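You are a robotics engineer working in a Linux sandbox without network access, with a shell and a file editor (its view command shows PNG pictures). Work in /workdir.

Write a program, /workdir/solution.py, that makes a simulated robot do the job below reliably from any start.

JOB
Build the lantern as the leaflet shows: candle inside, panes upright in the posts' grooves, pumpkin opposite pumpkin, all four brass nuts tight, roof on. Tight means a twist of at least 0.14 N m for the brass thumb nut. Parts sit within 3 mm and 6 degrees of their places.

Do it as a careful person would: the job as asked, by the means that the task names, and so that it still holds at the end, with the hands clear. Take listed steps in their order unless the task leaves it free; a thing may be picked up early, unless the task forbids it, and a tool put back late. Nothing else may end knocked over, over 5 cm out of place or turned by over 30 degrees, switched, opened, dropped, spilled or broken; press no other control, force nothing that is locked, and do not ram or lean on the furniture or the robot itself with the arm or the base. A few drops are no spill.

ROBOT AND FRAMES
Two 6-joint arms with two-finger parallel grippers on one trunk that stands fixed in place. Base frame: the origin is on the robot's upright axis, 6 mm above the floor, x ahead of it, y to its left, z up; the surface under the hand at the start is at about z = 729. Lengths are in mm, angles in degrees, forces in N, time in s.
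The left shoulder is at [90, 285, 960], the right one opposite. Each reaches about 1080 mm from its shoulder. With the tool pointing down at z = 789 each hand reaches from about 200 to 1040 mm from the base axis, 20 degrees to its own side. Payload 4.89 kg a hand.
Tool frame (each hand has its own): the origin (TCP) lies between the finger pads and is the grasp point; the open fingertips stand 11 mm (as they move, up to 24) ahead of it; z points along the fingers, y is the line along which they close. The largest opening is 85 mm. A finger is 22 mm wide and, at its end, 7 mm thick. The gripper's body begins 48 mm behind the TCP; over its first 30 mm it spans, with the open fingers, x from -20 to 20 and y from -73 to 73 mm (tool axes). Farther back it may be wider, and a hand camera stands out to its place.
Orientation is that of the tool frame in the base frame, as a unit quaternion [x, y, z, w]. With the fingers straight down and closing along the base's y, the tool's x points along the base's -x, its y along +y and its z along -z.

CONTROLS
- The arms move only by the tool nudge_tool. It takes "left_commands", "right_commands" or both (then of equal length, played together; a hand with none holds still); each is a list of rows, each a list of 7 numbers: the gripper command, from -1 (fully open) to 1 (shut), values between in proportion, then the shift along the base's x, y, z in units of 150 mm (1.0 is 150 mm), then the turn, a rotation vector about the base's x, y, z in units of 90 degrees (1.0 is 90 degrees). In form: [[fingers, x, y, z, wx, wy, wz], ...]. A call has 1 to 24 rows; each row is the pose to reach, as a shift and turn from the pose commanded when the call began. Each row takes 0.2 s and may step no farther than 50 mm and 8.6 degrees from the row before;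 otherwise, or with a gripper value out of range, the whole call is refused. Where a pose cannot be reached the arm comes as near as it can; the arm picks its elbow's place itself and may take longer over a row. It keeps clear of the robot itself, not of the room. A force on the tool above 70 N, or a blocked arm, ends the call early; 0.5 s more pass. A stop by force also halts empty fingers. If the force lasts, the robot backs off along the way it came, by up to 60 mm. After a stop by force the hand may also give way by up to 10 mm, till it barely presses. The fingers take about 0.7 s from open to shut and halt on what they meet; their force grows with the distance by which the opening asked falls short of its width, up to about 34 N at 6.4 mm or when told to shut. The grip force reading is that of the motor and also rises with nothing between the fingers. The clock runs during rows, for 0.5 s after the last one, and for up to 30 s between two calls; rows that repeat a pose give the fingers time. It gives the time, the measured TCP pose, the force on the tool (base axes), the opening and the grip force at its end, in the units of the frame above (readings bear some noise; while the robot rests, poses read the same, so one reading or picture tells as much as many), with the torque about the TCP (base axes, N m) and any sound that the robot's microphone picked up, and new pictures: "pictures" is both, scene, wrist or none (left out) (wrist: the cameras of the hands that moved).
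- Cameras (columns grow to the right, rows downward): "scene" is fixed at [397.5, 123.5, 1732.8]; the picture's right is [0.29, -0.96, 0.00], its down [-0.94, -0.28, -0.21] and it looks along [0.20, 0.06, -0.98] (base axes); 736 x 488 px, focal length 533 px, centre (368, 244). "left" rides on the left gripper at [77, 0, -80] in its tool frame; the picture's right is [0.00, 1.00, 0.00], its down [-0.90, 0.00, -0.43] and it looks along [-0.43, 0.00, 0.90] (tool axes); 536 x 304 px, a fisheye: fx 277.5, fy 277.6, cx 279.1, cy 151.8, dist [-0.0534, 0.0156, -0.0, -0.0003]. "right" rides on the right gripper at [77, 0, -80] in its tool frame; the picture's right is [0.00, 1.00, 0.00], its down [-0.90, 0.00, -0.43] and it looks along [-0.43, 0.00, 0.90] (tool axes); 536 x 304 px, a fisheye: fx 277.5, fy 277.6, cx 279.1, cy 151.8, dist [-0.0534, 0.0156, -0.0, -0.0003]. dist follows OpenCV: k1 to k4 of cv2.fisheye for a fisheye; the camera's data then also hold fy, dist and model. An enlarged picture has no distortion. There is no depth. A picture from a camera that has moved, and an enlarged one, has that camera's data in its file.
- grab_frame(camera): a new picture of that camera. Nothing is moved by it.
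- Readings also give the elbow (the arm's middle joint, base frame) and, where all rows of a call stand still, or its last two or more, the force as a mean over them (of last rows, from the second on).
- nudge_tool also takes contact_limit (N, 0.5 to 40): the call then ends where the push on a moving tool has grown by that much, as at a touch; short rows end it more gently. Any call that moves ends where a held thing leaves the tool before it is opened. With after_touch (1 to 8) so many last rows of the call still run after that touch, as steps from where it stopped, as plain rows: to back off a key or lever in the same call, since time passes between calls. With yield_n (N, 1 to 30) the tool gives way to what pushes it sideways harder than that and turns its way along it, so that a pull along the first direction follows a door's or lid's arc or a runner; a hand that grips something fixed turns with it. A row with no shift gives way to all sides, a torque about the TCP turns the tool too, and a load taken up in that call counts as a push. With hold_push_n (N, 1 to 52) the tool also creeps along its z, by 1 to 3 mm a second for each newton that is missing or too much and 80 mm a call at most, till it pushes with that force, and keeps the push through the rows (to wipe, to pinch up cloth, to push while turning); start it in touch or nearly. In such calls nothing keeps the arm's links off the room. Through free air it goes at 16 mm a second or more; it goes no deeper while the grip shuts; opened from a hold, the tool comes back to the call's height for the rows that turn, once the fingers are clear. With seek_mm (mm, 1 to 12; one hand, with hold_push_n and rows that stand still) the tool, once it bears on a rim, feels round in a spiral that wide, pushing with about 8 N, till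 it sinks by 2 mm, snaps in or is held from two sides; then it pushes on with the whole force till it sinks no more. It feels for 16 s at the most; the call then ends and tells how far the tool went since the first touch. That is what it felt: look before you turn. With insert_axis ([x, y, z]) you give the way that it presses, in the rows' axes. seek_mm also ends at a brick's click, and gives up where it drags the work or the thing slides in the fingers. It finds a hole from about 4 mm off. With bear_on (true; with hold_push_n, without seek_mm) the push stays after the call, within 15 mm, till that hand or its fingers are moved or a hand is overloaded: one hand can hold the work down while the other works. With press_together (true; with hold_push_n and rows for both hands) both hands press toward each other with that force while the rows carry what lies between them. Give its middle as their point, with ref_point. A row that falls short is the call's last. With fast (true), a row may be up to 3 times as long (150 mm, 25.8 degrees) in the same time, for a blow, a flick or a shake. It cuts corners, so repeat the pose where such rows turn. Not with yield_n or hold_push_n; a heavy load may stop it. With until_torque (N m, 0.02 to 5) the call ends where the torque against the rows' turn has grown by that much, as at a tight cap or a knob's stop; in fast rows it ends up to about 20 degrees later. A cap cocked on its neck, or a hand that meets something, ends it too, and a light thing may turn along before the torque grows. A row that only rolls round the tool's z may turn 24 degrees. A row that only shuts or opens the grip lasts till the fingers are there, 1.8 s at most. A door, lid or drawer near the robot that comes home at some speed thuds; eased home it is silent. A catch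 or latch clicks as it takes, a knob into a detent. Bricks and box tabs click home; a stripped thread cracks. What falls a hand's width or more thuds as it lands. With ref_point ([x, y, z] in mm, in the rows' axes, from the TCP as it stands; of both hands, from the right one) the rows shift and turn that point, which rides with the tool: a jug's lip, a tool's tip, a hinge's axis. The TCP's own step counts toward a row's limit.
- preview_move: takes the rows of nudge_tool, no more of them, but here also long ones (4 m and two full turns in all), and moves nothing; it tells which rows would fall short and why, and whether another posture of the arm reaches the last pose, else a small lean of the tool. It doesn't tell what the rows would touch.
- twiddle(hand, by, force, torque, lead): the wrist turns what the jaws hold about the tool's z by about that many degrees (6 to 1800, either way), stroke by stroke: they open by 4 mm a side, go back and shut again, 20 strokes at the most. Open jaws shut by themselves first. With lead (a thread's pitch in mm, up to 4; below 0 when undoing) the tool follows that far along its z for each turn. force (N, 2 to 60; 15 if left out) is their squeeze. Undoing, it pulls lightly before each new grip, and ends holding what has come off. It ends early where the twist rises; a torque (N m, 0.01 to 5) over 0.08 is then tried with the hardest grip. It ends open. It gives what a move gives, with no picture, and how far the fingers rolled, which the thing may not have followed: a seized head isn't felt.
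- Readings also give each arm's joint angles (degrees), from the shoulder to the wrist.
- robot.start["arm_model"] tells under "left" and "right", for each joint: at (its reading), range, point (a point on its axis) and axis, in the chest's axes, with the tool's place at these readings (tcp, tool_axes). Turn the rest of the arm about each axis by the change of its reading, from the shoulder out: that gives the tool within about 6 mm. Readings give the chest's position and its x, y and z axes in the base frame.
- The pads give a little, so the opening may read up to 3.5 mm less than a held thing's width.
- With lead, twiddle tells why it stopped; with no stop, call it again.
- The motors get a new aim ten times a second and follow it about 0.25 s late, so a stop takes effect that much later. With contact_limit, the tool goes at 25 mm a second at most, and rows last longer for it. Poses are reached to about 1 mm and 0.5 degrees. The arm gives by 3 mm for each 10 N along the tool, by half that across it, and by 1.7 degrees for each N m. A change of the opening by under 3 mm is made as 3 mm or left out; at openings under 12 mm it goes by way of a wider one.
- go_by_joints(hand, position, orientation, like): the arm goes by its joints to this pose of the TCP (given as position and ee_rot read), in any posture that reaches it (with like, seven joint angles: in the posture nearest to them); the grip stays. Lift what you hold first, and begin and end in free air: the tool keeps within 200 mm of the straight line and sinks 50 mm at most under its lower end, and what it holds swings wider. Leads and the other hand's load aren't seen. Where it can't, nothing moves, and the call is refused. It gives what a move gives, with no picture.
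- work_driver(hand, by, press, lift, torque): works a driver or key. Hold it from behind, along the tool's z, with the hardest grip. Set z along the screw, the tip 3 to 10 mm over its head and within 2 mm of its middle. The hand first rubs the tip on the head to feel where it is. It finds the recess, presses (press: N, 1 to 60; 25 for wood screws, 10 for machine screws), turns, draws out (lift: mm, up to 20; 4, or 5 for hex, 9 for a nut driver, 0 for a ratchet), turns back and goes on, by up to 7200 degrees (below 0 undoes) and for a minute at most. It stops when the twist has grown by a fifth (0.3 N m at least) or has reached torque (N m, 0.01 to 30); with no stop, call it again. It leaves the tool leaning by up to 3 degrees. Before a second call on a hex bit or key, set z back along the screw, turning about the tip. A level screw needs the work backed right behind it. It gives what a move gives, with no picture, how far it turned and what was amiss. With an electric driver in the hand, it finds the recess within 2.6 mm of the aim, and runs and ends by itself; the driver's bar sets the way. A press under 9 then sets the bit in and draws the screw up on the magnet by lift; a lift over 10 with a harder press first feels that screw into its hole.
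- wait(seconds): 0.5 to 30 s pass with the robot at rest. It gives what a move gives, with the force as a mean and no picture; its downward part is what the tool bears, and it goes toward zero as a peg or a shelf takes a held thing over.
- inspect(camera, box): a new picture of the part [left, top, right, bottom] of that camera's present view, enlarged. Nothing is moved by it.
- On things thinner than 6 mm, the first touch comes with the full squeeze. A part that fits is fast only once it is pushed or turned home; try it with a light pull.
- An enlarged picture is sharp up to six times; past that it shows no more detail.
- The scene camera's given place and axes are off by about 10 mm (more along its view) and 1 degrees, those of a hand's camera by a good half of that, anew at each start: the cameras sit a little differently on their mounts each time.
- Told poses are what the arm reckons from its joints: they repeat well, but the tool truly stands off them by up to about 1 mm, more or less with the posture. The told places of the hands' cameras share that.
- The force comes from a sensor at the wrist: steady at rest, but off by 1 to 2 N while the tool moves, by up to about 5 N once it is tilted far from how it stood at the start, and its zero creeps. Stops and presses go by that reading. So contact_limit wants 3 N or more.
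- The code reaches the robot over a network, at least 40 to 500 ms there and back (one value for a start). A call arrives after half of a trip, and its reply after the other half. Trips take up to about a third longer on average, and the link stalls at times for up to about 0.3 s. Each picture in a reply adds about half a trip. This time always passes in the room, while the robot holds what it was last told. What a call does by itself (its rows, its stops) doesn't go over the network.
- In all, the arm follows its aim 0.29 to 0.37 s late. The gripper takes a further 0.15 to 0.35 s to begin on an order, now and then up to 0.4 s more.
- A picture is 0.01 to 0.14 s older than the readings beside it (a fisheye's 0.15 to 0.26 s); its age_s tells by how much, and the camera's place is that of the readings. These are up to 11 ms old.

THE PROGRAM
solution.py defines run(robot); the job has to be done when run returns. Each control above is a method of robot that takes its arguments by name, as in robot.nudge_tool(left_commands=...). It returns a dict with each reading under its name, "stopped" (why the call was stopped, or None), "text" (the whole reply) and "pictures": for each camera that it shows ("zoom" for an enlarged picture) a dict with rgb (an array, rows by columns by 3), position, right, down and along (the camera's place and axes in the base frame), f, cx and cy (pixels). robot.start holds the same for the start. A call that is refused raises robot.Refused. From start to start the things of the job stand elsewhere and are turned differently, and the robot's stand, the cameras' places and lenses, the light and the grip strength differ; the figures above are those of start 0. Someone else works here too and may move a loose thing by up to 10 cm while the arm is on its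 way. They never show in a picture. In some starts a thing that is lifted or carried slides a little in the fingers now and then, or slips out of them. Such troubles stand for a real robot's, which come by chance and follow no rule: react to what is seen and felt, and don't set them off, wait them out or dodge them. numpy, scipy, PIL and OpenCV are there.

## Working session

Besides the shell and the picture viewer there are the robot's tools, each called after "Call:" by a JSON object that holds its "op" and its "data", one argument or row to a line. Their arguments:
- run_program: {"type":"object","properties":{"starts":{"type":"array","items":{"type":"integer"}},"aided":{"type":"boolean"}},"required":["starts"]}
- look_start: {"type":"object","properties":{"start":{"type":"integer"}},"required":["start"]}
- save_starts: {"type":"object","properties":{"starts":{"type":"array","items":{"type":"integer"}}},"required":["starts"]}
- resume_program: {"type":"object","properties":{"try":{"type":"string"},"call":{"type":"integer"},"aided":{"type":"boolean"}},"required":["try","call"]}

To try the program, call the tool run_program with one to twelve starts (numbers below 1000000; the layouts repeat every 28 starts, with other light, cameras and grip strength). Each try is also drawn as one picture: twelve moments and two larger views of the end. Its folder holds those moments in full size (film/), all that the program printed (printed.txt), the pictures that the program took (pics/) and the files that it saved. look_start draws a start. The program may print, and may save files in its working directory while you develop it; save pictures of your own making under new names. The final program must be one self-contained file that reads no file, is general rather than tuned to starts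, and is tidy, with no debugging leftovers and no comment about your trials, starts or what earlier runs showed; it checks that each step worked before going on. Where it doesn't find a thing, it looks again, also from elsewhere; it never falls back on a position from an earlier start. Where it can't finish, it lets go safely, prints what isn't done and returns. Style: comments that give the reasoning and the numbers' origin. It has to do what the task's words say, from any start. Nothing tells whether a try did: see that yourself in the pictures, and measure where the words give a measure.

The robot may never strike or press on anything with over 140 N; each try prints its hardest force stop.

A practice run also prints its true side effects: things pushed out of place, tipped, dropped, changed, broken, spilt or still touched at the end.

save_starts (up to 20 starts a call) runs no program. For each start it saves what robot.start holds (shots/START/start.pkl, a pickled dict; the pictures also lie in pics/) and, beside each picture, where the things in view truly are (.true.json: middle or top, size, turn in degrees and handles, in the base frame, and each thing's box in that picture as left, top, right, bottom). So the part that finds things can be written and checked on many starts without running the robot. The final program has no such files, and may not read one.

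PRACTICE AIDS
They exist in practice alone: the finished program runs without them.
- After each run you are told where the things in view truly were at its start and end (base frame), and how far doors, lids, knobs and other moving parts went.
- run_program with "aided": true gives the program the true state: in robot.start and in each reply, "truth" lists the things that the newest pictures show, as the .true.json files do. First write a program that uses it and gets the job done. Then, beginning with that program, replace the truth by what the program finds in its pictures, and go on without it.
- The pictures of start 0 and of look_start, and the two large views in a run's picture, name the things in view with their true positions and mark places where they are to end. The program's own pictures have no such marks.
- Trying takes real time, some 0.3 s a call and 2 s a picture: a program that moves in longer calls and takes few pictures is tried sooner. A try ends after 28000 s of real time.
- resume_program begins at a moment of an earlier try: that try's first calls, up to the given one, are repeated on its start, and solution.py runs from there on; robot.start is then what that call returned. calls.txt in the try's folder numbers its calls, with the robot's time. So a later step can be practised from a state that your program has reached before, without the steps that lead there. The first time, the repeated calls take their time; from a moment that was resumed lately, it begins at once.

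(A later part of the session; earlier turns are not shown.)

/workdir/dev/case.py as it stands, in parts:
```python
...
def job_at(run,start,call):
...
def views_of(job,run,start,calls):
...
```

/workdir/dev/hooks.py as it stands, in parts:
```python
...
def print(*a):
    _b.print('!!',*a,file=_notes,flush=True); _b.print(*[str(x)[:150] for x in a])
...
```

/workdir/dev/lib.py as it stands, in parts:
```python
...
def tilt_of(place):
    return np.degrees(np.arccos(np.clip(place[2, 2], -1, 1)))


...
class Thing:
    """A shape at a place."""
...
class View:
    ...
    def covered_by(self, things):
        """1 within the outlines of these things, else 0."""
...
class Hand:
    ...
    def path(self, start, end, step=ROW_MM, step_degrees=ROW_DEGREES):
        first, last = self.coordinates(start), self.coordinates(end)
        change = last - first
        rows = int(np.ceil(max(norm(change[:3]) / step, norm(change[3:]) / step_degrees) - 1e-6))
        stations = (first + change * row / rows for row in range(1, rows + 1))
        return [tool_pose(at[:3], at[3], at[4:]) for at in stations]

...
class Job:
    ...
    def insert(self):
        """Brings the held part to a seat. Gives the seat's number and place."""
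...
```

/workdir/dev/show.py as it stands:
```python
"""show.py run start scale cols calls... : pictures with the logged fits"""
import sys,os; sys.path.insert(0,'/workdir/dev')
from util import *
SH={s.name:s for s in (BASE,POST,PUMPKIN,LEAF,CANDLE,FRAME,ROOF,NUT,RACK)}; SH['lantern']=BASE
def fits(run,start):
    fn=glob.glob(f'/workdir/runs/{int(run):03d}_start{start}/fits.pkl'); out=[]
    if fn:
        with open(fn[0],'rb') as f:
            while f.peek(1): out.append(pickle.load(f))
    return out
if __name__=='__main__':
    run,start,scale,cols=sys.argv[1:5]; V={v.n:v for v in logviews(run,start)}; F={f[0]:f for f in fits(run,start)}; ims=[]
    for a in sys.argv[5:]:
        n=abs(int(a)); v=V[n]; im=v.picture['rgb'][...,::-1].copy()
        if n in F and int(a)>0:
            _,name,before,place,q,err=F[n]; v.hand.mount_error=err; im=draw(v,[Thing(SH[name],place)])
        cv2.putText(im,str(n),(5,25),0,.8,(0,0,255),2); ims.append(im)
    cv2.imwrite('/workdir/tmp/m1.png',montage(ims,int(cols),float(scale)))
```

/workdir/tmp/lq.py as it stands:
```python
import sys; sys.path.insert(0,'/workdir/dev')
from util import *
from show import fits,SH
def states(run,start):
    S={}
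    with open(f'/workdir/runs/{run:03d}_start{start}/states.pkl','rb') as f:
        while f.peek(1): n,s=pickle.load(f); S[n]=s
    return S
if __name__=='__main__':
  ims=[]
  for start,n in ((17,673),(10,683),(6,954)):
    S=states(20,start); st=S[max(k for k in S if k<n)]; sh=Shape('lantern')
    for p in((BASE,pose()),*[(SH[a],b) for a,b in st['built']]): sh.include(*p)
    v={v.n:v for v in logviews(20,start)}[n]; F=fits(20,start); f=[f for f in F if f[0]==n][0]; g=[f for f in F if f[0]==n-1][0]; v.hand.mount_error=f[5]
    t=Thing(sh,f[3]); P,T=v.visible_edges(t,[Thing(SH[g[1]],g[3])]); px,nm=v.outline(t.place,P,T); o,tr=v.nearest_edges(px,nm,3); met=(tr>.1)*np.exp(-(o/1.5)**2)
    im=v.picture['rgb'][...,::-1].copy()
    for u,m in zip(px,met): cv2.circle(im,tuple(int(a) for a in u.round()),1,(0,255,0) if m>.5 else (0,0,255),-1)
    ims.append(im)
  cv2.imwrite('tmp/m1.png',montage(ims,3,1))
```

View /workdir/tmp/m1.png

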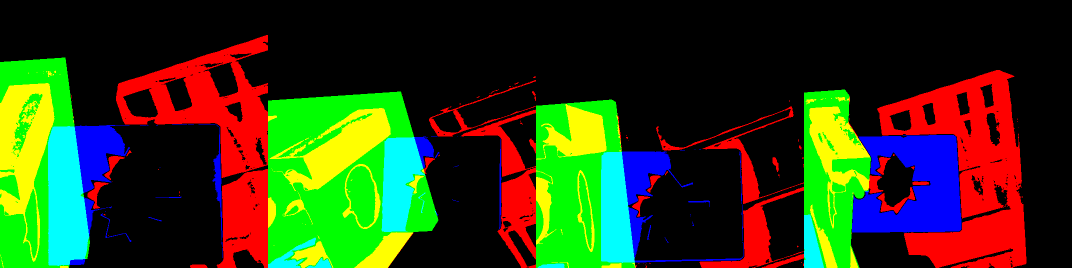

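```bash
cd /workdir && cat > tmp/cols.py <<'E'
import sys,time; sys.path.insert(0,'dev')
from case import *
from show import fits
out=[]
for run,starts in ((23,(37,40,52)),(24,range(56,68))):
  for s in starts:
    job=job_at(run,s,200); F={}
    for f in fits(run,s):
        if f[4]>.75 and f[1] not in('lantern','base') and f[0]>75: F[f[0]]=f
    notes=open(f'runs/{run:03d}_start{s}/notes.txt').read().split('\n')
    keep={int(l.split()[0]) for l in notes if '? ' in l or 'again' in l or 'sits' in l}
    calls=[n for n in F if n in keep]
    whites=[]
    def white(v):
        some=v.picture['rgb'][::4,::4].reshape(-1,3).astype(np.float32); red,green,blue=some.T
        grey=((some.min(axis=1) > 90) & (np.ptp(some, axis=1) < 0.27 * some.max(axis=1))& (2 * green - red - blue < 0.12 * green))
        return np.median(some[grey], axis=0) if grey.any() else some.mean(axis=0)
    W=np.array([white(v) for v in job.chart.views]); w0=np.median(W,0)
    for v in views_of(job,run,s,calls):
        if v.hand.side!='left': continue
        f=F[v.n]; t=Thing(SH[f[1]],f[3]); kind='sits' if any(l.startswith(f'{v.n} ') and 'sits' in l for l in notes) else 'free'
        m=cv2.erode(v.covered_by([t])*(1-v.covered_by([v.gripper])),np.ones((7,7)))>0
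        px=v.picture['rgb'][m]; px=px[::max(1,len(px)//400)]
        out.append(dict(run=run,s=s,n=v.n,name=f[1],tilt=tilt_of(f[3]),kind=kind,px=px,white=white(v),w0=w0)); whites.append(white(v)/w0)
    whites=np.array(whites); print(s,w0,'wide',W.min(0),W.max(0),'zoom/w0',np.percentile(whites[:,1],[0,10,50,90,100]),'r/b',np.percentile(whites[:,0]/whites[:,2],[0,10,50,90,100]))
pickle.dump(out,open('tmp/cols.pkl','wb'))
E
python3 tmp/cols.py
```

```text
37 [192.  188.5 173.5] wide [168. 165. 152.] [220. 218. 196.] zoom/w0 [0.88 1.   1.11 1.26 1.28] r/b [1.   1.   1.02 1.03 1.06]
40 [190.5 194.  186.5] wide [172. 174. 169.] [211. 212. 205.] zoom/w0 [0.79 0.92 1.07 1.24 1.31] r/b [0.98 0.99 1.   1.03 1.13]
52 [192.  190.5 182. ] wide [174. 171. 164.] [207. 204. 196.] zoom/w0 [0.86 0.95 1.03 1.27 1.32] r/b [0.99 1.   1.01 1.03 1.17]
56 [187.  180.5 170.5] wide [169. 163. 155.] [218. 211. 197.] zoom/w0 [0.88 0.95 1.1  1.25 1.34] r/b [0.98 0.99 1.01 1.03 1.05]
57 [198.5 190.5 177.5] wide [182. 176. 165.] [227. 219. 201.] zoom/w0 [0.85 0.96 1.11 1.27 1.34] r/b [0.92 0.96 1.   1.03 1.1 ]
58 [190.5 189.5 179.5] wide [180. 179. 169.] [210. 211. 197.] zoom/w0 [0.87 0.99 1.09 1.24 1.34] r/b [0.97 0.99 1.01 1.03 1.04]
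59 [242. 235. 220.] wide [214. 208. 195.] [254. 254. 236.] zoom/w0 [0.71 0.96 1.08 1.09 1.09] r/b [0.91 0.91 0.97 1.01 1.03]
60 [144.5 152.  148. ] wide [123. 128. 126.] [153. 159. 155.] zoom/w0 [0.73 0.97 1.04 1.16 1.21] r/b [0.99 0.99 1.01 1.03 1.29]
61 [184. 194. 193.] wide [164. 172. 172.] [190. 200. 199.] zoom/w0 [0.88 0.94 1.03 1.13 1.24] r/b [0.98 0.99 1.   1.03 1.27]
62 [192.5 185.  177.5] wide [174. 167. 161.] [219. 211. 201.] zoom/w0 [0.9  0.97 1.15 1.3  1.38] r/b [0.93 0.97 1.   1.02 1.08]
63 [193.  191.  181.5] wide [167. 164. 156.] [211. 210. 199.] zoom/w0 [0.8  0.94 1.06 1.23 1.29] r/b [0.98 0.99 1.01 1.03 1.04]
64 [189.  189.5 182. ] wide [178. 178. 171.] [220. 221. 211.] zoom/w0 [0.72 0.95 1.07 1.22 1.32] r/b [0.98 0.99 1.01 1.04 1.09]
65 [188.  188.  177.5] wide [168. 167. 159.] [202. 203. 189.] zoom/w0 [0.72 0.95 1.07 1.24 1.28] r/b [0.98 0.99 1.   1.03 1.05]
66 [205. 210. 203.] wide [189. 193. 187.] [232. 240. 230.] zoom/w0 [0.77 0.96 1.1  1.2  1.21] r/b [0.99 0.99 1.01 1.03 1.14]
67 [213.  210.  199.5] wide [181. 179. 170.] [231. 229. 216.] zoom/w0 [0.8  0.94 1.05 1.16 1.2 ] r/b [0.97 0.99 1.01 1.03 1.09]
```

```bash
cd /workdir && wc -l src/* && cat src/00_head.py src/10_geometry.py
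```

```text
   24 src/00_head.py
  398 src/10_geometry.py
  175 src/20_view.py
  245 src/25_fit.py
  213 src/30_arm.py
  142 src/35_kit.py
  677 src/40_job.py
 1874 total
"""Builds the harvest lantern in the leaflet's order: candle, posts, pumpkin panes,
leaf panes, frame, nuts, roof.

Parts are found by colour in a sweep of wide pictures and then measured by fitting
their edges to enlarged ones. The fits have about 0.7 mm of play a side, so the
hand's camera is first calibrated on the lantern's base, and both the lantern and
the part in the fingers are measured anew before each part goes in. Lengths are in
mm, angles in degrees; poses are 4 x 4 matrices in the base frame.
"""
import contextlib
import functools
import itertools

import cv2
import numpy as np
from scipy import ndimage, optimize
from scipy.spatial import ConvexHull
from scipy.spatial.transform import Rotation


class Setback(Exception):
    """A step did not work; its text tells what was seen or felt."""


# ---------------------------------------------------------------- poses

inv = np.linalg.inv
norm = np.linalg.norm
UP = np.array([0.0, 0.0, 1.0])


def twist(motion):
    """The pose for a shift (first three numbers) and a rotation vector (last three)."""
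    result = np.eye(4)
    result[:3, :3] = Rotation.from_rotvec(motion[3:], degrees=True).as_matrix()
    result[:3, 3] = motion[:3]
    return result


def untwist(place):
    return np.r_[place[:3, 3], Rotation.from_matrix(place[:3, :3]).as_rotvec(degrees=True)]


def pose(x=0.0, y=0.0, z=0.0, yaw=0.0):
    return twist([x, y, z, 0, 0, yaw])


def turn(x=0.0, y=0.0, z=0.0):
    return twist([0, 0, 0, x, y, z])


def raised(place, height):
    return pose(z=height) @ place


def apply(place, points):
    return np.asarray(points) @ place[:3, :3].T + place[:3, 3]


def yaw_of(place):
    return np.degrees(np.arctan2(place[1, 0], place[0, 0]))


def tilt_of(place):
    return np.degrees(np.arccos(np.clip(place[2, 2], -1, 1)))


def tilted_like(model, place):
    """That place, with exactly the tilt of the model."""
    return pose(*place[:3, 3], yaw_of(place @ inv(model))) @ pose(*-model[:3, 3]) @ model


def wrap(angle, period=360.0):
    return (angle + period / 2) % period - period / 2


def best(options):
    """Of (score, ...) tuples, the one with the highest score."""
    return max(options, key=lambda option: option[0])


QUARTERS = [turn(z=90 * k) for k in range(4)]


# ---------------------------------------------------------------- shapes

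def rectangle(width, depth=None, middle=(0, 0)):
    half = np.array([width, width if depth is None else depth]) / 2
    return half * [[1, 1], [-1, 1], [-1, -1], [1, -1]] + middle


def polygon(radius, corners, middle=(0, 0)):
    angles = np.arange(corners) * 2 * np.pi / corners
    return radius * np.c_[np.cos(angles), np.sin(angles)] + middle


def at_height(outline, z):
    return np.c_[outline, np.full(len(outline), float(z))]


class Solid:
    """A convex body; it hides edges from a camera and stands in the hand's way."""

    def __init__(self, corners):
        hull = ConvexHull(corners)
        self.corners = hull.points[hull.vertices]
        self.triangles = hull.points[hull.simplices]
        self.planes = np.unique(hull.equations.round(5), axis=0)

    def heights(self, points):
        """For each face, how far the points lie outside it."""
        return (np.inner(self.planes[:, :3], points).T + self.planes[:, 3]).T

    def distance(self, points):
        return self.heights(points).max(axis=0)

    def hides(self, points, eye):
        # The body is shrunk by 0.1 mm, so that it does not hide its own near edges.
        start, end = self.heights(points) + 0.1, self.heights([eye]) + 0.1
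        crossing = start / np.where(start == end, 1e-9, start - end)
        enters = np.where(start > 0, np.where(end > 0, 2.0, crossing), 0.0).max(axis=0)
        leaves = np.where((start <= 0) & (end > 0), crossing, 1.0).min(axis=0)
        return enters < leaves

    def skin(self, spacing):
        """Points all over the surface, about that far apart."""
        points = []
        for triangle in self.triangles:
            n = int(norm(triangle - np.roll(triangle, 1, axis=0), axis=1).max() / spacing) + 1
            shares = [(i, j, n - i - j) for i in range(n + 1) for j in range(n + 1 - i)]
            points.append(np.array(shares) @ triangle / n)
        points = np.vstack(points)
        _, keep = np.unique((points / spacing).round(), axis=0, return_index=True)
        return np.vstack([self.corners, points[keep]])


class Shape:
    """A part's bodies and visible edges. Its origin is the middle of its foot.

    period is the least turn about its upright axis that leaves it looking the same
    (0 for a round part), spacing the distance between the points of an edge, and
    fewest their least number.
    """

    def __init__(self, name, colour=None, period=360, spacing=4.0, fewest=1):
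        self.name, self.colour, self.period, self.spacing, self.fewest = name, colour, period, spacing, fewest
        self.solids, self.cylinders = [], []
        self.points, self.tangents = np.zeros((0, 3)), np.zeros((0, 3))

    def add_edge(self, points, tangents):
        self.points = np.vstack([self.points, points])
        self.tangents = np.vstack([self.tangents, tangents])

    def line(self, start, end):
        length = norm(end - start)
        count = max(self.fewest, round(length / self.spacing))
        shares = 0.08 + 0.84 * (np.arange(count)[:, None] + 0.5) / count  # corners blur
        self.add_edge(start + shares * (end - start), np.tile((end - start) / length, (count, 1)))

    def loop(self, outline, z):
        corners = at_height(outline, z)
        for start, end in zip(corners, np.roll(corners, -1, axis=0)):
            self.line(start, end)

    def circle(self, radius, z, middle=(0, 0)):
        spokes = polygon(1.0, max(12, round(2 * np.pi * radius / self.spacing)))
        self.add_edge(at_height(radius * spokes + middle, z), at_height(spokes[:, ::-1] * [-1, 1], 0))

    def body(self, *levels):
        self.solids.append(Solid(np.vstack([at_height(*level) for level in levels])))

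    def faceted(self, *levels, solid=True):
        """A body with flat faces between outlines, each given as (outline, height)."""
        for level in levels:
            self.loop(*level)
        for lower, upper in zip(levels, levels[1:]):
            for start, end in zip(at_height(*lower), at_height(*upper)):
                self.line(start, end)
        if solid:
            self.body(*levels)

    def cylinder(self, radius, foot, top, middle=(0, 0)):
        self.cylinders.append((np.array(middle, float), radius, foot, top))
        self.body((polygon(radius, 16, middle), foot), (polygon(radius, 16, middle), top))

    def include(self, shape, seat):
        """Adds another shape that stands upright on that seat."""
        if shape is not NUT:  # a nut's edges lie wherever its thread has left them
            self.add_edge(apply(seat, shape.points[::2]), shape.tangents[::2] @ seat[:3, :3].T)
        self.solids += [Solid(apply(seat, solid.corners)) for solid in shape.solids]
        self.cylinders += [(apply(seat, [*middle, 0])[:2], radius, foot + seat[2, 3], top + seat[2, 3])
                           for middle, radius, foot, top in shape.cylinders]

    def edges(self, eye):
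        """Edge points and their directions; a cylinder's outline depends on the eye."""
        points, tangents = [self.points], [self.tangents]
        for middle, radius, foot, top in self.cylinders:
            toward = eye[:2] - middle
            if norm(toward) < 1.5 * radius:
                continue
            heights = np.linspace(foot, top, max(4, round((top - foot) / self.spacing)) + 2)[1:-1]
            for side in (-1, 1):
                angle = np.arctan2(toward[1], toward[0]) + side * np.arccos(radius / norm(toward))
                limb = middle + radius * np.array([np.cos(angle), np.sin(angle)])
                points.append(np.c_[np.tile(limb, (len(heights), 1)), heights])
                tangents.append(np.tile(UP, (len(heights), 1)))
        return np.vstack(points), np.vstack(tangents)

    def corners(self):
        return np.vstack([solid.corners for solid in self.solids])

    def skin(self):
        return np.vstack([solid.skin(5.0) for solid in self.solids])

    def middle(self):
        return UP * self.corners[:, 2].max() / 2


# The kit's sizes, triangulated from enlarged pictures of its parts.
RODS = rectangle(80.0)
DECK = 18.0          # top of the base's board
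RING_TOP = 24.0      # rim of the candle's ring
SHANK_TOP, ROD_TOP = 110.0, 124.0  # between them lies the thread
SOCKET_FLOOR = 14.8  # the posts stand in square sockets, 21.6 wide
POST_HEIGHT = 89.7
PANE_WIDTH, PANE_THICKNESS, PANE_HEIGHT = 68.5, 4.0, 86.0
FRAME_WIDTH, FRAME_WINDOW, FRAME_HEIGHT = 110.0, 51.0, 10.0
POST_TOP = SOCKET_FLOOR + POST_HEIGHT
FRAME_TOP = POST_TOP + FRAME_HEIGHT
SPIGOT = 6.0         # the roof's plug, which goes into the frame's window
RACK_FLOOR, RACK_TOP = 6.0, 21.5


def base_shape():
    shape = Shape("base", "walnut", 90, 5.0)
    shape.faceted((rectangle(115.8), 2.0), (rectangle(115.8), DECK - 0.3))
    for rod in RODS:
        shape.loop(rectangle(21.7, middle=rod), DECK)
        shape.cylinder(2.35, DECK, ROD_TOP, rod)
    shape.circle(19.7, RING_TOP)
    shape.circle(23.0, RING_TOP)
    return shape


def candle_shape():
    shape = Shape("candle", "cream", 0, 2.5)
    shape.cylinder(19.0, 0.0, 43.0)
    shape.circle(19.0, 0.0)
    shape.circle(17.6, 45.0)
    shape.cylinder(3.9, 49.5, 52.0)  # the flame's belly
    shape.body((polygon(2.0, 8), 45.0), (polygon(3.8, 8), 51.0), (polygon(0.5, 8), 61.0))
    shape.middle = 22.5 * UP  # of the wax
    return shape


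def post_shape():
    """The grooves, 5.4 wide and 5 deep, open toward its x and y."""
    shape = Shape("post", "pine", 360, 1.6)
    outline = np.array([[10, -10], [10, -2.7], [5, -2.7], [5, 2.7], [10, 2.7], [10, 10],
                        [2.7, 10], [2.7, 5], [-2.7, 5], [-2.7, 10], [-10, 10], [-10, -10]])
    for z in (0.0, POST_HEIGHT):
        shape.loop(outline, z)
        shape.circle(3.2, z)
    shape.spacing = 8.0
    for foot, top in zip(at_height(outline, 0.0), at_height(outline, POST_HEIGHT)):
        shape.line(foot, top)
    shape.body((outline, 0.0), (outline, POST_HEIGHT))
    return shape


def pane_shape(name, colour):
    # The hand's camera sees it edge-on, where only the short edges tell its place.
    shape = Shape(name, colour, 180, 7.0, fewest=10)
    outline = rectangle(PANE_WIDTH, PANE_THICKNESS)
    shape.faceted((outline, 0.0), (outline, PANE_HEIGHT))
    return shape


def rack_shape():
    shape = Shape("rack", "pine", 180, 5.0)
    shape.faceted((rectangle(90, 170), 0.0), (rectangle(90, 170), RACK_TOP))
    return shape


def frame_shape():
    shape = Shape("frame", "walnut", 90, 4.0)
    for width in (FRAME_WIDTH, FRAME_WINDOW):
        shape.faceted((rectangle(width), 0.0), (rectangle(width), FRAME_HEIGHT), solid=False)
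    bar = rectangle(FRAME_WIDTH, (FRAME_WIDTH - FRAME_WINDOW) / 2, (0, (FRAME_WIDTH + FRAME_WINDOW) / 4))
    for outline in (bar, -bar, bar[:, ::-1], -bar[:, ::-1]):
        shape.body((outline, 0.0), (outline, FRAME_HEIGHT))
    for rod in RODS:
        shape.circle(3.2, FRAME_HEIGHT, rod)
    return shape


def nut_shape():
    """Eight-sided, 18.5 across the flats, which face its x and y."""
    shape = Shape("nut", "brass", 45, 1.5)
    octagon = polygon(1.0, 16)[1::2]
    shape.faceted(*[(radius * octagon, z) for radius, z in ((7.5, 0), (10, 4), (10, 14), (6, 19))])
    shape.circle(2.6, 0.0)
    return shape


def roof_shape():
    shape = Shape("roof", "black", 90, 3.0)
    shape.faceted((rectangle(49.7), 0.0), (rectangle(49.7), SPIGOT))
    shape.faceted((rectangle(60), SPIGOT), (rectangle(60), 9.0), (rectangle(18), 22.0))
    shape.cylinder(8.5, 29.0, 38.0)
    shape.circle(6.0, 41.0)
    shape.body((polygon(5.0, 8), 22.0), (polygon(5.9, 8), 41.0))
    return shape


def tip_shape():
    """What a rod shows over the frame."""
    shape = Shape("rod's tip", spacing=0.8)
    shape.cylinder(2.5, 0.0, 10.0)
    shape.circle(2.5, 0.0)
    shape.circle(2.5, 10.0)
    return shape


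def leaflet_shape():
    """Level sections through the pictures in its two lower rows; it leans back along its x."""
    shape = Shape("leaflet")
    for x, z, size, columns in ((25, 37, 64, (-100, 100)), (73, 101, 46, (-150, -50, 50, 150))):
        for outline in (rectangle(size, middle=(x, y)) for y in columns):
            shape.body((outline, z - 5), (outline, z + 5))
    return shape


def corner_shape():
    """The leaflet's A3 board, with 6 mm to spare, and the walls behind it and at its left."""
    shape = Shape("corner")
    shape.body((rectangle(196, 432, (90, 0)), 0.0), (rectangle(12, 432, (182, 0)), 248.0))
    for wall in (rectangle(400, 3000, (370, 0)), rectangle(3000, 400, (0, 740))):
        shape.body((wall, -500.0), (wall, 1500.0))
    return shape


BASE, CANDLE, POST, RACK = base_shape(), candle_shape(), post_shape(), rack_shape()
PUMPKIN, LEAF = pane_shape("pumpkin pane", "orange"), pane_shape("leaf pane", "green")
FRAME, NUT, ROOF = frame_shape(), nut_shape(), roof_shape()
TIP, LEAFLET, CORNER = tip_shape(), leaflet_shape(), corner_shape()
PANES = (PUMPKIN, LEAF)


def fingertip(opening):
    """How far the tips stand ahead of the TCP: 11 open, 24 shut, on links of 57 mm."""
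    return np.sqrt(57.15 ** 2 - (opening / 2 - 5.5) ** 2) - 32.5


@functools.lru_cache(maxsize=None)
def gripper_shape(opening):
    """The hand in its tool frame, as measured in pictures from the other hand."""
    shape = Shape("hand")
    tip, inner = fingertip(opening), opening / 2

    def slab(half_width, profile):
        shape.solids.append(Solid([(x, y, z) for x in (-half_width, half_width) for y, z in profile]))

    for side in (-1, 1):
        slab(11, rectangle(7.5, 37.5, (side * (inner + 3.75), tip - 18.75)))  # pad
        slab(8, rectangle(6, 32, (side * (inner + 10.5), tip - 22)))          # its back
        linkage = [(inner, tip - 37), (inner + 14, tip - 34), (inner + 31, tip - 43),
                   (max(inner + 31, 64), -70), (62, -90), (6, -72)]
        slab(18, np.array(linkage) * [side, 1])
    shape.body((rectangle(40, 50), -48), (rectangle(40, 80), -75), (rectangle(40, 80), -92))
    shape.body((polygon(40, 12), -90), (polygon(40, 12), -200))
    shape.body((rectangle(46, 44, (82, 0)), -72), (rectangle(72, 44, (69, 0)), -115))   # camera, with a margin
    shape.body((rectangle(26, 40, (-42, 0)), -76), (rectangle(26, 40, (-42, 0)), -115))  # its plug
    return shape


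class Thing:
    """A shape at a place."""

    def __init__(self, shape, place):
        self.shape, self.place = shape, place

    @property
    def middle(self):
        return apply(self.place, self.shape.middle)

    @property
    def corners(self):
        return apply(self.place, self.shape.corners)

    @property
    def skin(self):
        return apply(self.place, self.shape.skin)

    @property
    def upright(self):
        return tilt_of(self.place) < 3

    def distance(self, points):
        local = apply(inv(self.place), points)
        return np.min([solid.distance(local) for solid in self.shape.solids], axis=0)

    def overlaps(self, other):
        return norm((self.middle - other.middle)[:2]) < 15 or self.distance(other.skin).min() < -6

    def covers(self, other):
        """Whether the other thing is over this one's board."""
        return self.distance([*other.middle[:2], self.place[2, 3] + 10]) < 4

    def hides(self, points, eye):
        to_local = inv(self.place)
        points, eye = apply(to_local, points), apply(to_local, eye)
        hidden = np.zeros(len(points), bool)
        for solid in self.shape.solids:
            if solid.distance(eye) > 15:  # nearer than that is only the camera's own housing
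                hidden |= solid.hides(points, eye)
        return hidden
```

```bash
cd /workdir && cat src/20_view.py src/25_fit.py
```

```text
# ---------------------------------------------------------------- pictures

# Ranges of hue, saturation and brightness, with the grey table taken as white.
COLOURS = {
    "walnut": ((8, 30), (0.15, 0.62), (0.2, 1.0)),
    "pine": ((29, 43), (0.22, 0.68), (0.35, 2.0)),
    "orange": ((10, 30), (0.6, 1.0), (0.3, 2.0)),
    "green": ((62, 110), (0.36, 0.9), (0.15, 1.1)),
    "brass": ((38, 54), (0.5, 1.0), (0.35, 2.0)),
    "cream": ((28, 65), (0.065, 0.28), (0.7, 2.0)),
    "amber": ((25, 52), (0.3, 1.0), (0.3, 2.0)),
    "vivid": ((8, 110), (0.24, 1.0), (0.15, 2.0)),
    "grey": ((0, 360), (0.0, 0.12), (0.55, 1.3)),
    "black": ((0, 360), (0.0, 0.22), (0.05, 0.58)),
}
EDGE_DIRECTIONS = 12


def fisheye_pixels(lens, local):
    """OpenCV's fisheye model, for points in the camera's frame."""
    off_axis = np.maximum(np.hypot(local[..., 0], local[..., 1]), 1e-9)
    angle = np.minimum(np.arctan2(off_axis, local[..., 2]), 1.6)
    bent = angle * (1 + sum(k * angle ** (2 * i + 2) for i, k in enumerate(lens["dist"])))
    return local[..., :2] * (bent / off_axis)[..., None] * [lens["f"], lens["fy"]] + [lens["cx"], lens["cy"]]


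def told_camera(picture):
    place = np.eye(4)
    place[:3, :3] = Rotation.from_matrix(np.c_[picture["right"], picture["down"], picture["along"]]).as_matrix()
    place[:3, 3] = picture["position"]
    return place


def sample(image, pixels):
    pixels = np.asarray(pixels, np.float32)
    return cv2.remap(image, pixels[..., 0], pixels[..., 1], cv2.INTER_LINEAR, borderMode=cv2.BORDER_REPLICATE)


class View:
    """One picture of a hand's camera, wide or enlarged."""

    def __init__(self, picture, hand):
        self.picture, self.hand = picture, hand
        self.told = told_camera(picture)
        self.opening, self.load, self.grip = round(hand.width), hand.load, hand.grip

    @property
    def camera(self):
        return self.told @ self.hand.mount_error

    @property
    def tool(self):
        return self.told @ inv(self.hand.mount)

    @property
    def gripper(self):
        return Thing(gripper_shape(self.opening), self.tool)

    @property
    def held(self):
        return [Thing(self.load, self.tool @ self.grip)] if self.load else []

    def pixels(self, points, camera=None):
        local = apply(inv(self.camera if camera is None else camera), points)
        if "dist" in self.picture:
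            return fisheye_pixels(self.picture, local)
        centre = [self.picture["cx"], self.picture["cy"]]
        return local[..., :2] / np.maximum(local[..., 2:], 1.0) * self.picture["f"] + centre

    def inside(self, pixels, margin=4):
        rows, columns = self.picture["rgb"].shape[:2]
        return np.all((pixels >= margin) & (pixels < [columns - margin, rows - margin]), axis=-1)

    def scale(self, point):
        """Pixels per mm at that point."""
        return self.picture["f"] / norm(point - self.camera[:3, 3])

    def hsv(self):
        """Colours relative to the table's grey, which takes out the camera's cast and gain."""
        rgb = self.picture["rgb"].astype(np.float32)
        some = rgb[::4, ::4].reshape(-1, 3)
        red, green, blue = some.T
        grey = ((some.min(axis=1) > 90) & (np.ptp(some, axis=1) < 0.27 * some.max(axis=1))
                & (2 * green - red - blue < 0.12 * green))  # not the green table next door
        white = np.median(some[grey], axis=0) if grey.any() else some.mean(axis=0)
        return cv2.cvtColor(cv2.GaussianBlur(rgb / white, (0, 0), 0.8), cv2.COLOR_RGB2HSV)

    def surroundings(self):
        """The usual brightness round each pixel, over about 20 degrees of the view."""
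        levels = (100 * self.hsv[..., 2]).clip(0, 255).astype(np.uint8)
        return cv2.medianBlur(levels, min(int(self.picture["f"] / 6), 127) * 2 + 1) / 100

    def coloured(self, colour):
        if colour == "print":
            return (self.hsv[..., 2] < 0.86 * self.surroundings).astype(np.float32)
        low, high = np.transpose(COLOURS[colour])
        mask = np.all((self.hsv >= low) & (self.hsv <= high), axis=2)
        if colour == "cream":  # in bright light it loses its hue, but outshines the table round it
            mask |= (self.hsv[..., 1] < 0.2) & (self.hsv[..., 2] > 1.1 * np.maximum(self.surroundings, 1.0))
        return mask.astype(np.float32)

    def covered_by(self, things):
        """1 within the outlines of these things, else 0."""
        mask = np.zeros(self.picture["rgb"].shape[:2], np.float32)
        for thing in things:
            for solid in thing.shape.solids[:7 if thing.shape.name == "hand" else None]:  # the rest is behind the camera
                outline = self.pixels(apply(thing.place, solid.corners)).clip(-2000, 2000)
                cv2.fillConvexPoly(mask, cv2.convexHull(outline.astype(np.int32)), 1.0)
        return mask

    def unblocked(self):
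        """1 where the picture shows the room, 0 on the fingers, their load and the black border."""
        mask = (1 - self.covered_by([self.gripper, *self.held])) * (self.picture["rgb"].max(axis=2) > 6)
        return cv2.erode(mask, np.ones((15, 15)))

    def lab(self):
        lab = cv2.cvtColor(self.picture["rgb"].astype(np.float32) / 255, cv2.COLOR_RGB2Lab)
        return cv2.GaussianBlur(lab, (0, 0), 0.9)

    def grain(self):
        """The slope that noise alone gives; most of any picture is plain surface."""
        return max(0.12, float(np.median(norm(self.lab[::3, 2:] - self.lab[::3, :-2], axis=2))) / 2)

    def edge_maps(self):
        """For each direction, from 0 to 1, how clearly an edge runs across it."""
        down, right = np.gradient(self.lab, axis=(0, 1))
        xx, xy, yy = (cv2.blur((a * b).sum(axis=2), (3, 3))
                      for a, b in ((right, right), (right, down), (down, down)))
        slope = np.sqrt(np.maximum(xx + yy, 1e-9))
        clear = np.maximum(slope - 2 * self.grain, 0)
        clear /= clear + 1.5
        maps = []
        for angle in np.arange(EDGE_DIRECTIONS) * 2 * np.pi / EDGE_DIRECTIONS:
            agreement = ((xx - yy) * np.cos(angle) + 2 * xy * np.sin(angle)) / slope ** 2
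            maps.append((clear * np.maximum(agreement, 0) ** 3).astype(np.float32))
        return maps

    def visible_edges(self, thing, blockers=()):
        """The thing's edge points and tangents (in its own frame) that this picture shows."""
        eye = self.camera[:3, 3]
        points, tangents = thing.shape.edges(apply(inv(thing.place), eye))
        placed = apply(thing.place, points)
        shown = self.inside(self.pixels(placed))
        for blocker in (thing, self.gripper, *blockers):
            shown &= ~blocker.hides(placed, eye)
        return points[shown], tangents[shown]

    def outline(self, place, points, tangents):
        """Pixels of edge points, and the edges' normals there."""
        pixels = self.pixels(apply(place, points))
        along = self.pixels(apply(place, points + 0.1 * tangents)) - pixels
        return pixels, along[:, ::-1] * [-1, 1] / (norm(along, axis=1, keepdims=True) + 1e-9)

    def nearest_edges(self, pixels, normals, reach):
        """Offsets along the normals to the likeliest edge within reach, and trust from 0 to 1."""
        offsets = np.arange(-reach - 2, reach + 3)
        across = pixels[:, None] + offsets[:, None] * normals[:, None]
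        along = (normals[:, ::-1] * [-1, 1])[:, None]
        profile = sum(sample(self.lab, across + shift * along) for shift in (-2, 0, 2)) / 3
        slope = norm(profile[:, 2:] - profile[:, :-2], axis=2) / 2
        before, at, after = slope[:, :-2], slope[:, 1:-1], slope[:, 2:]
        peaks = at * ((at >= before) & (at > after))
        peak = (np.sqrt(peaks) * np.exp(-0.7 * (offsets[2:-2] / reach) ** 2)).argmax(axis=1)
        index = np.arange(len(pixels)), peak
        bend = np.minimum(before[index] - 2 * at[index] + after[index], -1e-6)
        found = peak - reach + np.clip(0.5 * (before[index] - after[index]) / bend, -0.5, 0.5)
        return found, np.clip((peaks[index] - 2 * self.grain) / 1.5, 0, 1)


# ---------------------------------------------------------------- measuring

# How far a thing may be from where it is expected: x, y, z, then turns about them.
ON_TABLE = (8, 8, 0.2, 0.05, 0.05, 10)
ASKEW = (5, 5, 5, 8, 8, 8)
# A held part, in the pads' axes: as it was gripped, once it has slid, and once it has been knocked.
AS_GRIPPED = (1.5, 0.05, 0.3, 0.3, 1, 0.02)
SLID = (0.05, 3, 0.3, 0.3, 1, 0.02)
KNOCKED = (3, 3, 0.3, 0.3, 1, 5)
MOUNT_DOUBT = (6, 6, 10, 0.6, 0.6, 0.6)  # a hand's camera on its mount


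def fit(views, thing, doubt, blockers=(), frame=None):
    """Moves a thing till its edges lie on those in the pictures.

    doubt holds the standard deviations of its place, in the axes of frame (else upright
    axes at its middle). Gives the share of the edges that were met, and the new place.
    """
    sights = [(view, *view.visible_edges(thing, blockers)) for view in views]
    sights = [sight for sight in sights if len(sight[1]) >= 10]
    if not sights:
        return 0.0, thing.place
    frame = pose(*thing.middle) if frame is None else frame
    in_frame, stiffness, state = inv(frame) @ thing.place, np.power(doubt, -2.0), np.zeros(6)

    def place(at):
        return frame @ twist(at) @ in_frame

    def measure(reach, view, points, tangents):
        pixels, normals = view.outline(place(state), points, tangents)
        nudged = np.array([view.pixels(apply(place(state + 0.01 * step), points)) for step in np.eye(6)])
        return (*view.nearest_edges(pixels, normals, reach), ((nudged - pixels) * normals).sum(axis=2).T / 0.01)

    for reach in (7, 5, 3, 3):  # pixels
        offsets, trust, slopes = map(np.concatenate, zip(*(measure(reach, *sight) for sight in sights)))
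        change = np.zeros(6)
        for tolerance in np.geomspace(reach / 2, reach / 6, 6):
            # Neighbouring points share their errors, hence the weight of only a half each.
            weights = 0.5 * trust / (1 + ((offsets - slopes @ change) / tolerance) ** 2)
            change = np.linalg.solve(slopes.T * weights @ slopes + np.diag(stiffness),
                                     slopes.T * weights @ offsets - state * stiffness)
        state += change
    met = (trust > 0.1) * np.exp(-((offsets - slopes @ change) / 1.5) ** 2)
    return float(met.mean()), place(state)


def search(view, thing, span, turns, blockers=(), frame=None, count=5):
    """Likely places of a thing that may have slid by span along the x and y of frame
    (else of the table) and turned about its z by one of turns. Best first."""
    frame = pose(*thing.middle) if frame is None else frame
    scale = view.scale(thing.middle)
    step = max(4 / scale, span / 16)
    blur = np.ones((int(step * scale) // 2 * 2 + 1,) * 2)  # no edge may fall between two steps
    maps = np.array([cv2.blur(cv2.dilate(layer, blur), (3, 3)) for layer in view.edge_maps])
    maps[:, [0, -1]] = maps[:, :, [0, -1]] = 0
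    line = np.arange(-round(span / step), round(span / step) + 1) * step
    shifts = np.array(list(itertools.product(line, line, [0.0])))
    found = []
    for angle in turns:
        place = frame @ turn(z=angle) @ inv(frame) @ thing.place
        points, tangents = view.visible_edges(Thing(thing.shape, place), blockers)
        if len(points) < 10:
            continue
        pixels, normals = view.outline(place, points, tangents)
        direction = np.round(np.arctan2(normals[:, 1], normals[:, 0]) / np.pi * EDGE_DIRECTIONS).astype(int)
        drift = [view.pixels(apply(place, points) + frame[:3, axis]) - pixels for axis in (0, 1)]
        moved = (pixels + 0.5 + np.tensordot(shifts[:, :2], drift, 1)).astype(int)
        moved = moved.clip(0, np.array(maps.shape[:0:-1]) - 1)
        scores = maps[direction % EDGE_DIRECTIONS, moved[..., 1], moved[..., 0]].mean(axis=1)
        found.append((scores.max(), pose(*frame[:3, :3] @ shifts[scores.argmax()]) @ place))
    places = []
    for _, place in sorted(found, key=lambda entry: -entry[0]):
        if all(abs(apply(place - other, thing.shape.corners)).max() > 2.5 for other in places):
            places.append(place)
    return places[:count]


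def search_askew(views, thing, blockers, tries=4):
    """Places near the thing's, in any attitude, where its outline covers its colour in all views."""
    shape, gains = thing.shape, []
    for view in views:
        paint = ndimage.binary_fill_holes(view.coloured(shape.colour))
        alike = view.covered_by(other for other in blockers if other.shape.colour == shape.colour)
        hidden = view.covered_by(other for other in blockers if other.shape is not RACK)
        gain = np.where(paint, 1 - alike, 0.7 * hidden - 1) / view.scale(thing.middle) ** 2
        gains.append(cv2.GaussianBlur(gain.astype(np.float32), (0, 0), view.scale(thing.middle)))
    faces = np.concatenate([solid.triangles for solid in shape.solids]) - shape.middle
    shares = (np.array([(i, j, 5 - i - j) for i in range(6) for j in range(6 - i)]) + 1 / 3) / 6

    def loss(states):
        turns = Rotation.from_rotvec(states[3:].T, degrees=True).as_matrix()
        placed = np.einsum("nij,fcj->nfci", turns, faces) + (thing.middle + states[:3].T)[:, None, None]
        total = 0.0
        for view, gain in zip(views, gains):
            corners = view.pixels(placed)
            areas = abs(np.linalg.det(corners[:, :, 1:] - corners[:, :, :1]))
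            gained = sample(gain, (shares @ corners).reshape(len(placed), -1, 2))
            total -= (areas * gained.reshape(*areas.shape, -1).mean(axis=2)).sum(axis=1)
        return total

    bounds = [(-45, 45)] * 3 + [(-180, 180)] * 3
    results = [optimize.differential_evolution(loss, bounds, maxiter=150, popsize=25, recombination=0.9, seed=seed,
                                               polish=False, updating="deferred", vectorized=True) for seed in range(tries)]
    return [pose(*thing.middle) @ twist(result.x) @ pose(*-shape.middle) for result in results]


def recognise(view, thing, span, turns, doubt, blockers=(), frame=None):
    """The best fit among the likely places of a thing."""
    places = [thing.place, *search(view, thing, span, turns, blockers, frame)]
    for _ in range(2):  # once more from the best place, where other edges may show
        quality, place = best(fit([view], Thing(thing.shape, place), doubt, blockers, frame) for place in places)
        places = [place]
    return quality, place


def pad_axes(tool):
    """Axes between the pads: x level, y as nearly downward as it can be, z the line of closing."""
    across = np.cross(tool[:3, 1], UP) / norm(tool[:2, 1])
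    axes = tool @ pose(z=12)
    axes[:3, :3] = np.c_[across, np.cross(tool[:3, 1], across), tool[:3, 1]]
    return axes


def fit_load(view, shifts, doubt, blockers=()):
    """The best fit of the held part, from each of these shifts between the pads."""
    (part,), pads = view.held, pad_axes(view.tool)
    starts = (Thing(part.shape, pads @ pose(*shift) @ inv(pads) @ part.place) for shift in shifts)
    return best(fit([view], start, doubt, blockers, pads) for start in starts)


def fit_slide(view, blockers=()):
    return fit_load(view, [(0, slide) for slide in np.arange(-3, 28, 1.5)], SLID, blockers)


def match_grooves(view, place):
    """Turns a post's place so that its grooves lie where its nearer end shows two notches."""
    end = POST_HEIGHT * (apply(inv(place), view.camera[:3, 3])[2] > 0)
    within = [(6.2, 0), (6.2, 1.2), (6.2, -1.2), (7, 1.5), (8.6, 1.5), (7, -1.5), (8.6, -1.5)]
    beside = [(4.1, 0), (4.1, 1.2), (4.1, -1.2), (7, 4.0), (8.6, 4.0), (7, -4.0), (8.6, -4.0)]
    pairs = np.array([at_height(within, end), at_height(beside, end)])
    colours = np.array([sample(view.lab, view.pixels(apply(place @ quarter, pairs))) for quarter in QUARTERS])
    contrast = norm(colours[:, 0] - colours[:, 1], axis=2).mean(axis=1)
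    return place @ QUARTERS[np.minimum(contrast, np.roll(contrast, -1)).argmax()]


def match_motif(views, pane):
    """Turns a pane's place so that its picture is the right way up: the pumpkin is broad below
    the pane's middle, the leaf above it. If neither is to be seen, the higher end is the top."""
    view = max(views, key=lambda view: abs(apply(inv(pane.place), view.camera[:3, 3])[1]))
    spots = np.array([[(x, 0, 25.5 if pane.shape is PUMPKIN else 55.0) for x in (-8, -6, 6, 8)]])
    places = [pane.place, pane.place @ pose(z=PANE_HEIGHT) @ turn(y=180)]
    paint = view.coloured(pane.shape.colour)
    return min(places, key=lambda place: sample(paint, view.pixels(apply(place, spots))).mean() - 0.4 * place[2, 2])


def solve_mount(views, places, thing):
    """The camera's error on its mount and the place of a thing of known tilt, such that the
    places that the views gave for that thing, each by itself, agree."""
    points = thing.shape.corners[::max(1, len(thing.shape.corners) // 16)]
    seen = [view.pixels(apply(place, points)) for view, place in zip(views, places)]

    def moved(change):
        return pose(*thing.middle) @ pose(*change) @ pose(*-thing.middle) @ thing.place

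    def misfit(state):
        placed = apply(moved(state[6:]), points)
        offsets = [(view.pixels(placed, view.told @ twist(state[:6])) - pixels) / view.scale(placed[0])
                   for view, pixels in zip(views, seen)]
        return np.r_[np.ravel(offsets) / 0.5, state[:6] / MOUNT_DOUBT]

    state = optimize.least_squares(misfit, np.zeros(10), loss="soft_l1").x
    return twist(state[:6]), moved(state[6:])


def all_turns(shape, period=None):
    """Turns in steps that move the shape's rim by about 1 mm."""
    period = shape.period if period is None else period
    step = np.clip(np.degrees(1.2 / norm(shape.corners[:, :2], axis=1).max()), 1.5, 5)
    return np.arange(-period / 2, period / 2, step) if period else [0.0]


def colour_share(views, thing, blockers=()):
    """How much of the thing's visible surface has the colour that it should have."""
    points, painted, seen = thing.skin, 0.0, 1
    for view in views:
        pixels = view.pixels(thing.middle + 0.93 * (points - thing.middle))
        shown = view.inside(pixels)
        for blocker in (thing, view.gripper, *blockers):
            shown &= ~blocker.hides(points, view.camera[:3, 3])
        painted += sample(view.coloured(thing.shape.colour), pixels[None])[0, shown].sum()
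        seen += shown.sum()
    return painted / seen


class TableMap:
    """What several wide pictures agree on, as maps of the table seen from above."""

    CELL = 4.0

    def __init__(self, views, table):
        self.views, self.table, self.layers = views, table, {}
        eyes = np.array([view.camera[:2, 3] for view in views])
        self.corner = eyes.min(axis=0) - [200, 450]  # as far as the fisheye sees well
        size = ((eyes.max(axis=0) + 450 - self.corner) / self.CELL).astype(int)
        self.grid = self.corner + self.CELL * np.moveaxis(np.indices(size), 0, -1)

    def agreement(self, images, height):
        """The weighted mean of one image per view, on a level at that height."""
        points = np.dstack([self.grid, np.full(self.grid.shape[:2], self.table + height)])
        votes, total = 0.0, 0.02
        for view, image in zip(self.views, images):
            pixels = view.pixels(points)
            nearness = (300 / norm(points - view.camera[:3, 3], axis=2)).clip(0, 1) ** 3
            weight = nearness * view.inside(pixels) * sample(view.unblocked, pixels)
            votes, total = votes + weight * sample(image, pixels), total + weight
        return (votes / total).astype(np.float32)

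    def layer(self, colour, height):
        if (colour, height) not in self.layers:
            self.layers[colour, height] = self.agreement([view.coloured(colour) for view in self.views], height)
        return self.layers[colour, height]

    def match(self, thing, colour, height):
        """For each cell, how well that colour fills the thing's section at that height, and only that."""
        half = int(norm(thing.corners[:, :2], axis=1).max() / self.CELL) + 6
        cells = self.CELL * (np.moveaxis(np.indices((2 * half + 1,) * 2), 0, -1) - half)
        within = thing.distance(np.dstack([cells, np.full(cells.shape[:2], height)])) < 0.5
        outside = ndimage.distance_transform_edt(~within) * self.CELL
        around = (outside > 7) & (outside < 18)
        return cv2.filter2D(self.layer(colour, height), -1, within / within.sum() - around / around.sum())

    def candidates(self, shape, rest, sections, yaws):
        """Where the shape, resting that way, explains the (colour, height) sections: (score, place)."""
        scores = [np.mean([self.match(Thing(shape, pose(yaw=yaw) @ rest), *section) for section in sections], axis=0)
                  for yaw in yaws]
        top, which = np.max(scores, axis=0), np.argmax(scores, axis=0)
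        peaks = np.argwhere((top == ndimage.maximum_filter(top, 13)) & (top > 0.15))
        return [(float(top[i, j]), pose(*self.grid[i, j], self.table, yaws[which[i, j]]) @ rest) for i, j in peaks]

    def bare_spots(self):
        """Points of the table, 20 mm apart, each with its distance from what is not bare table."""
        room = ndimage.distance_transform_edt(self.layer("grey", 0) > 0.5) * self.CELL
        return zip(self.grid[::5, ::5].reshape(-1, 2), room[::5, ::5].ravel())
```

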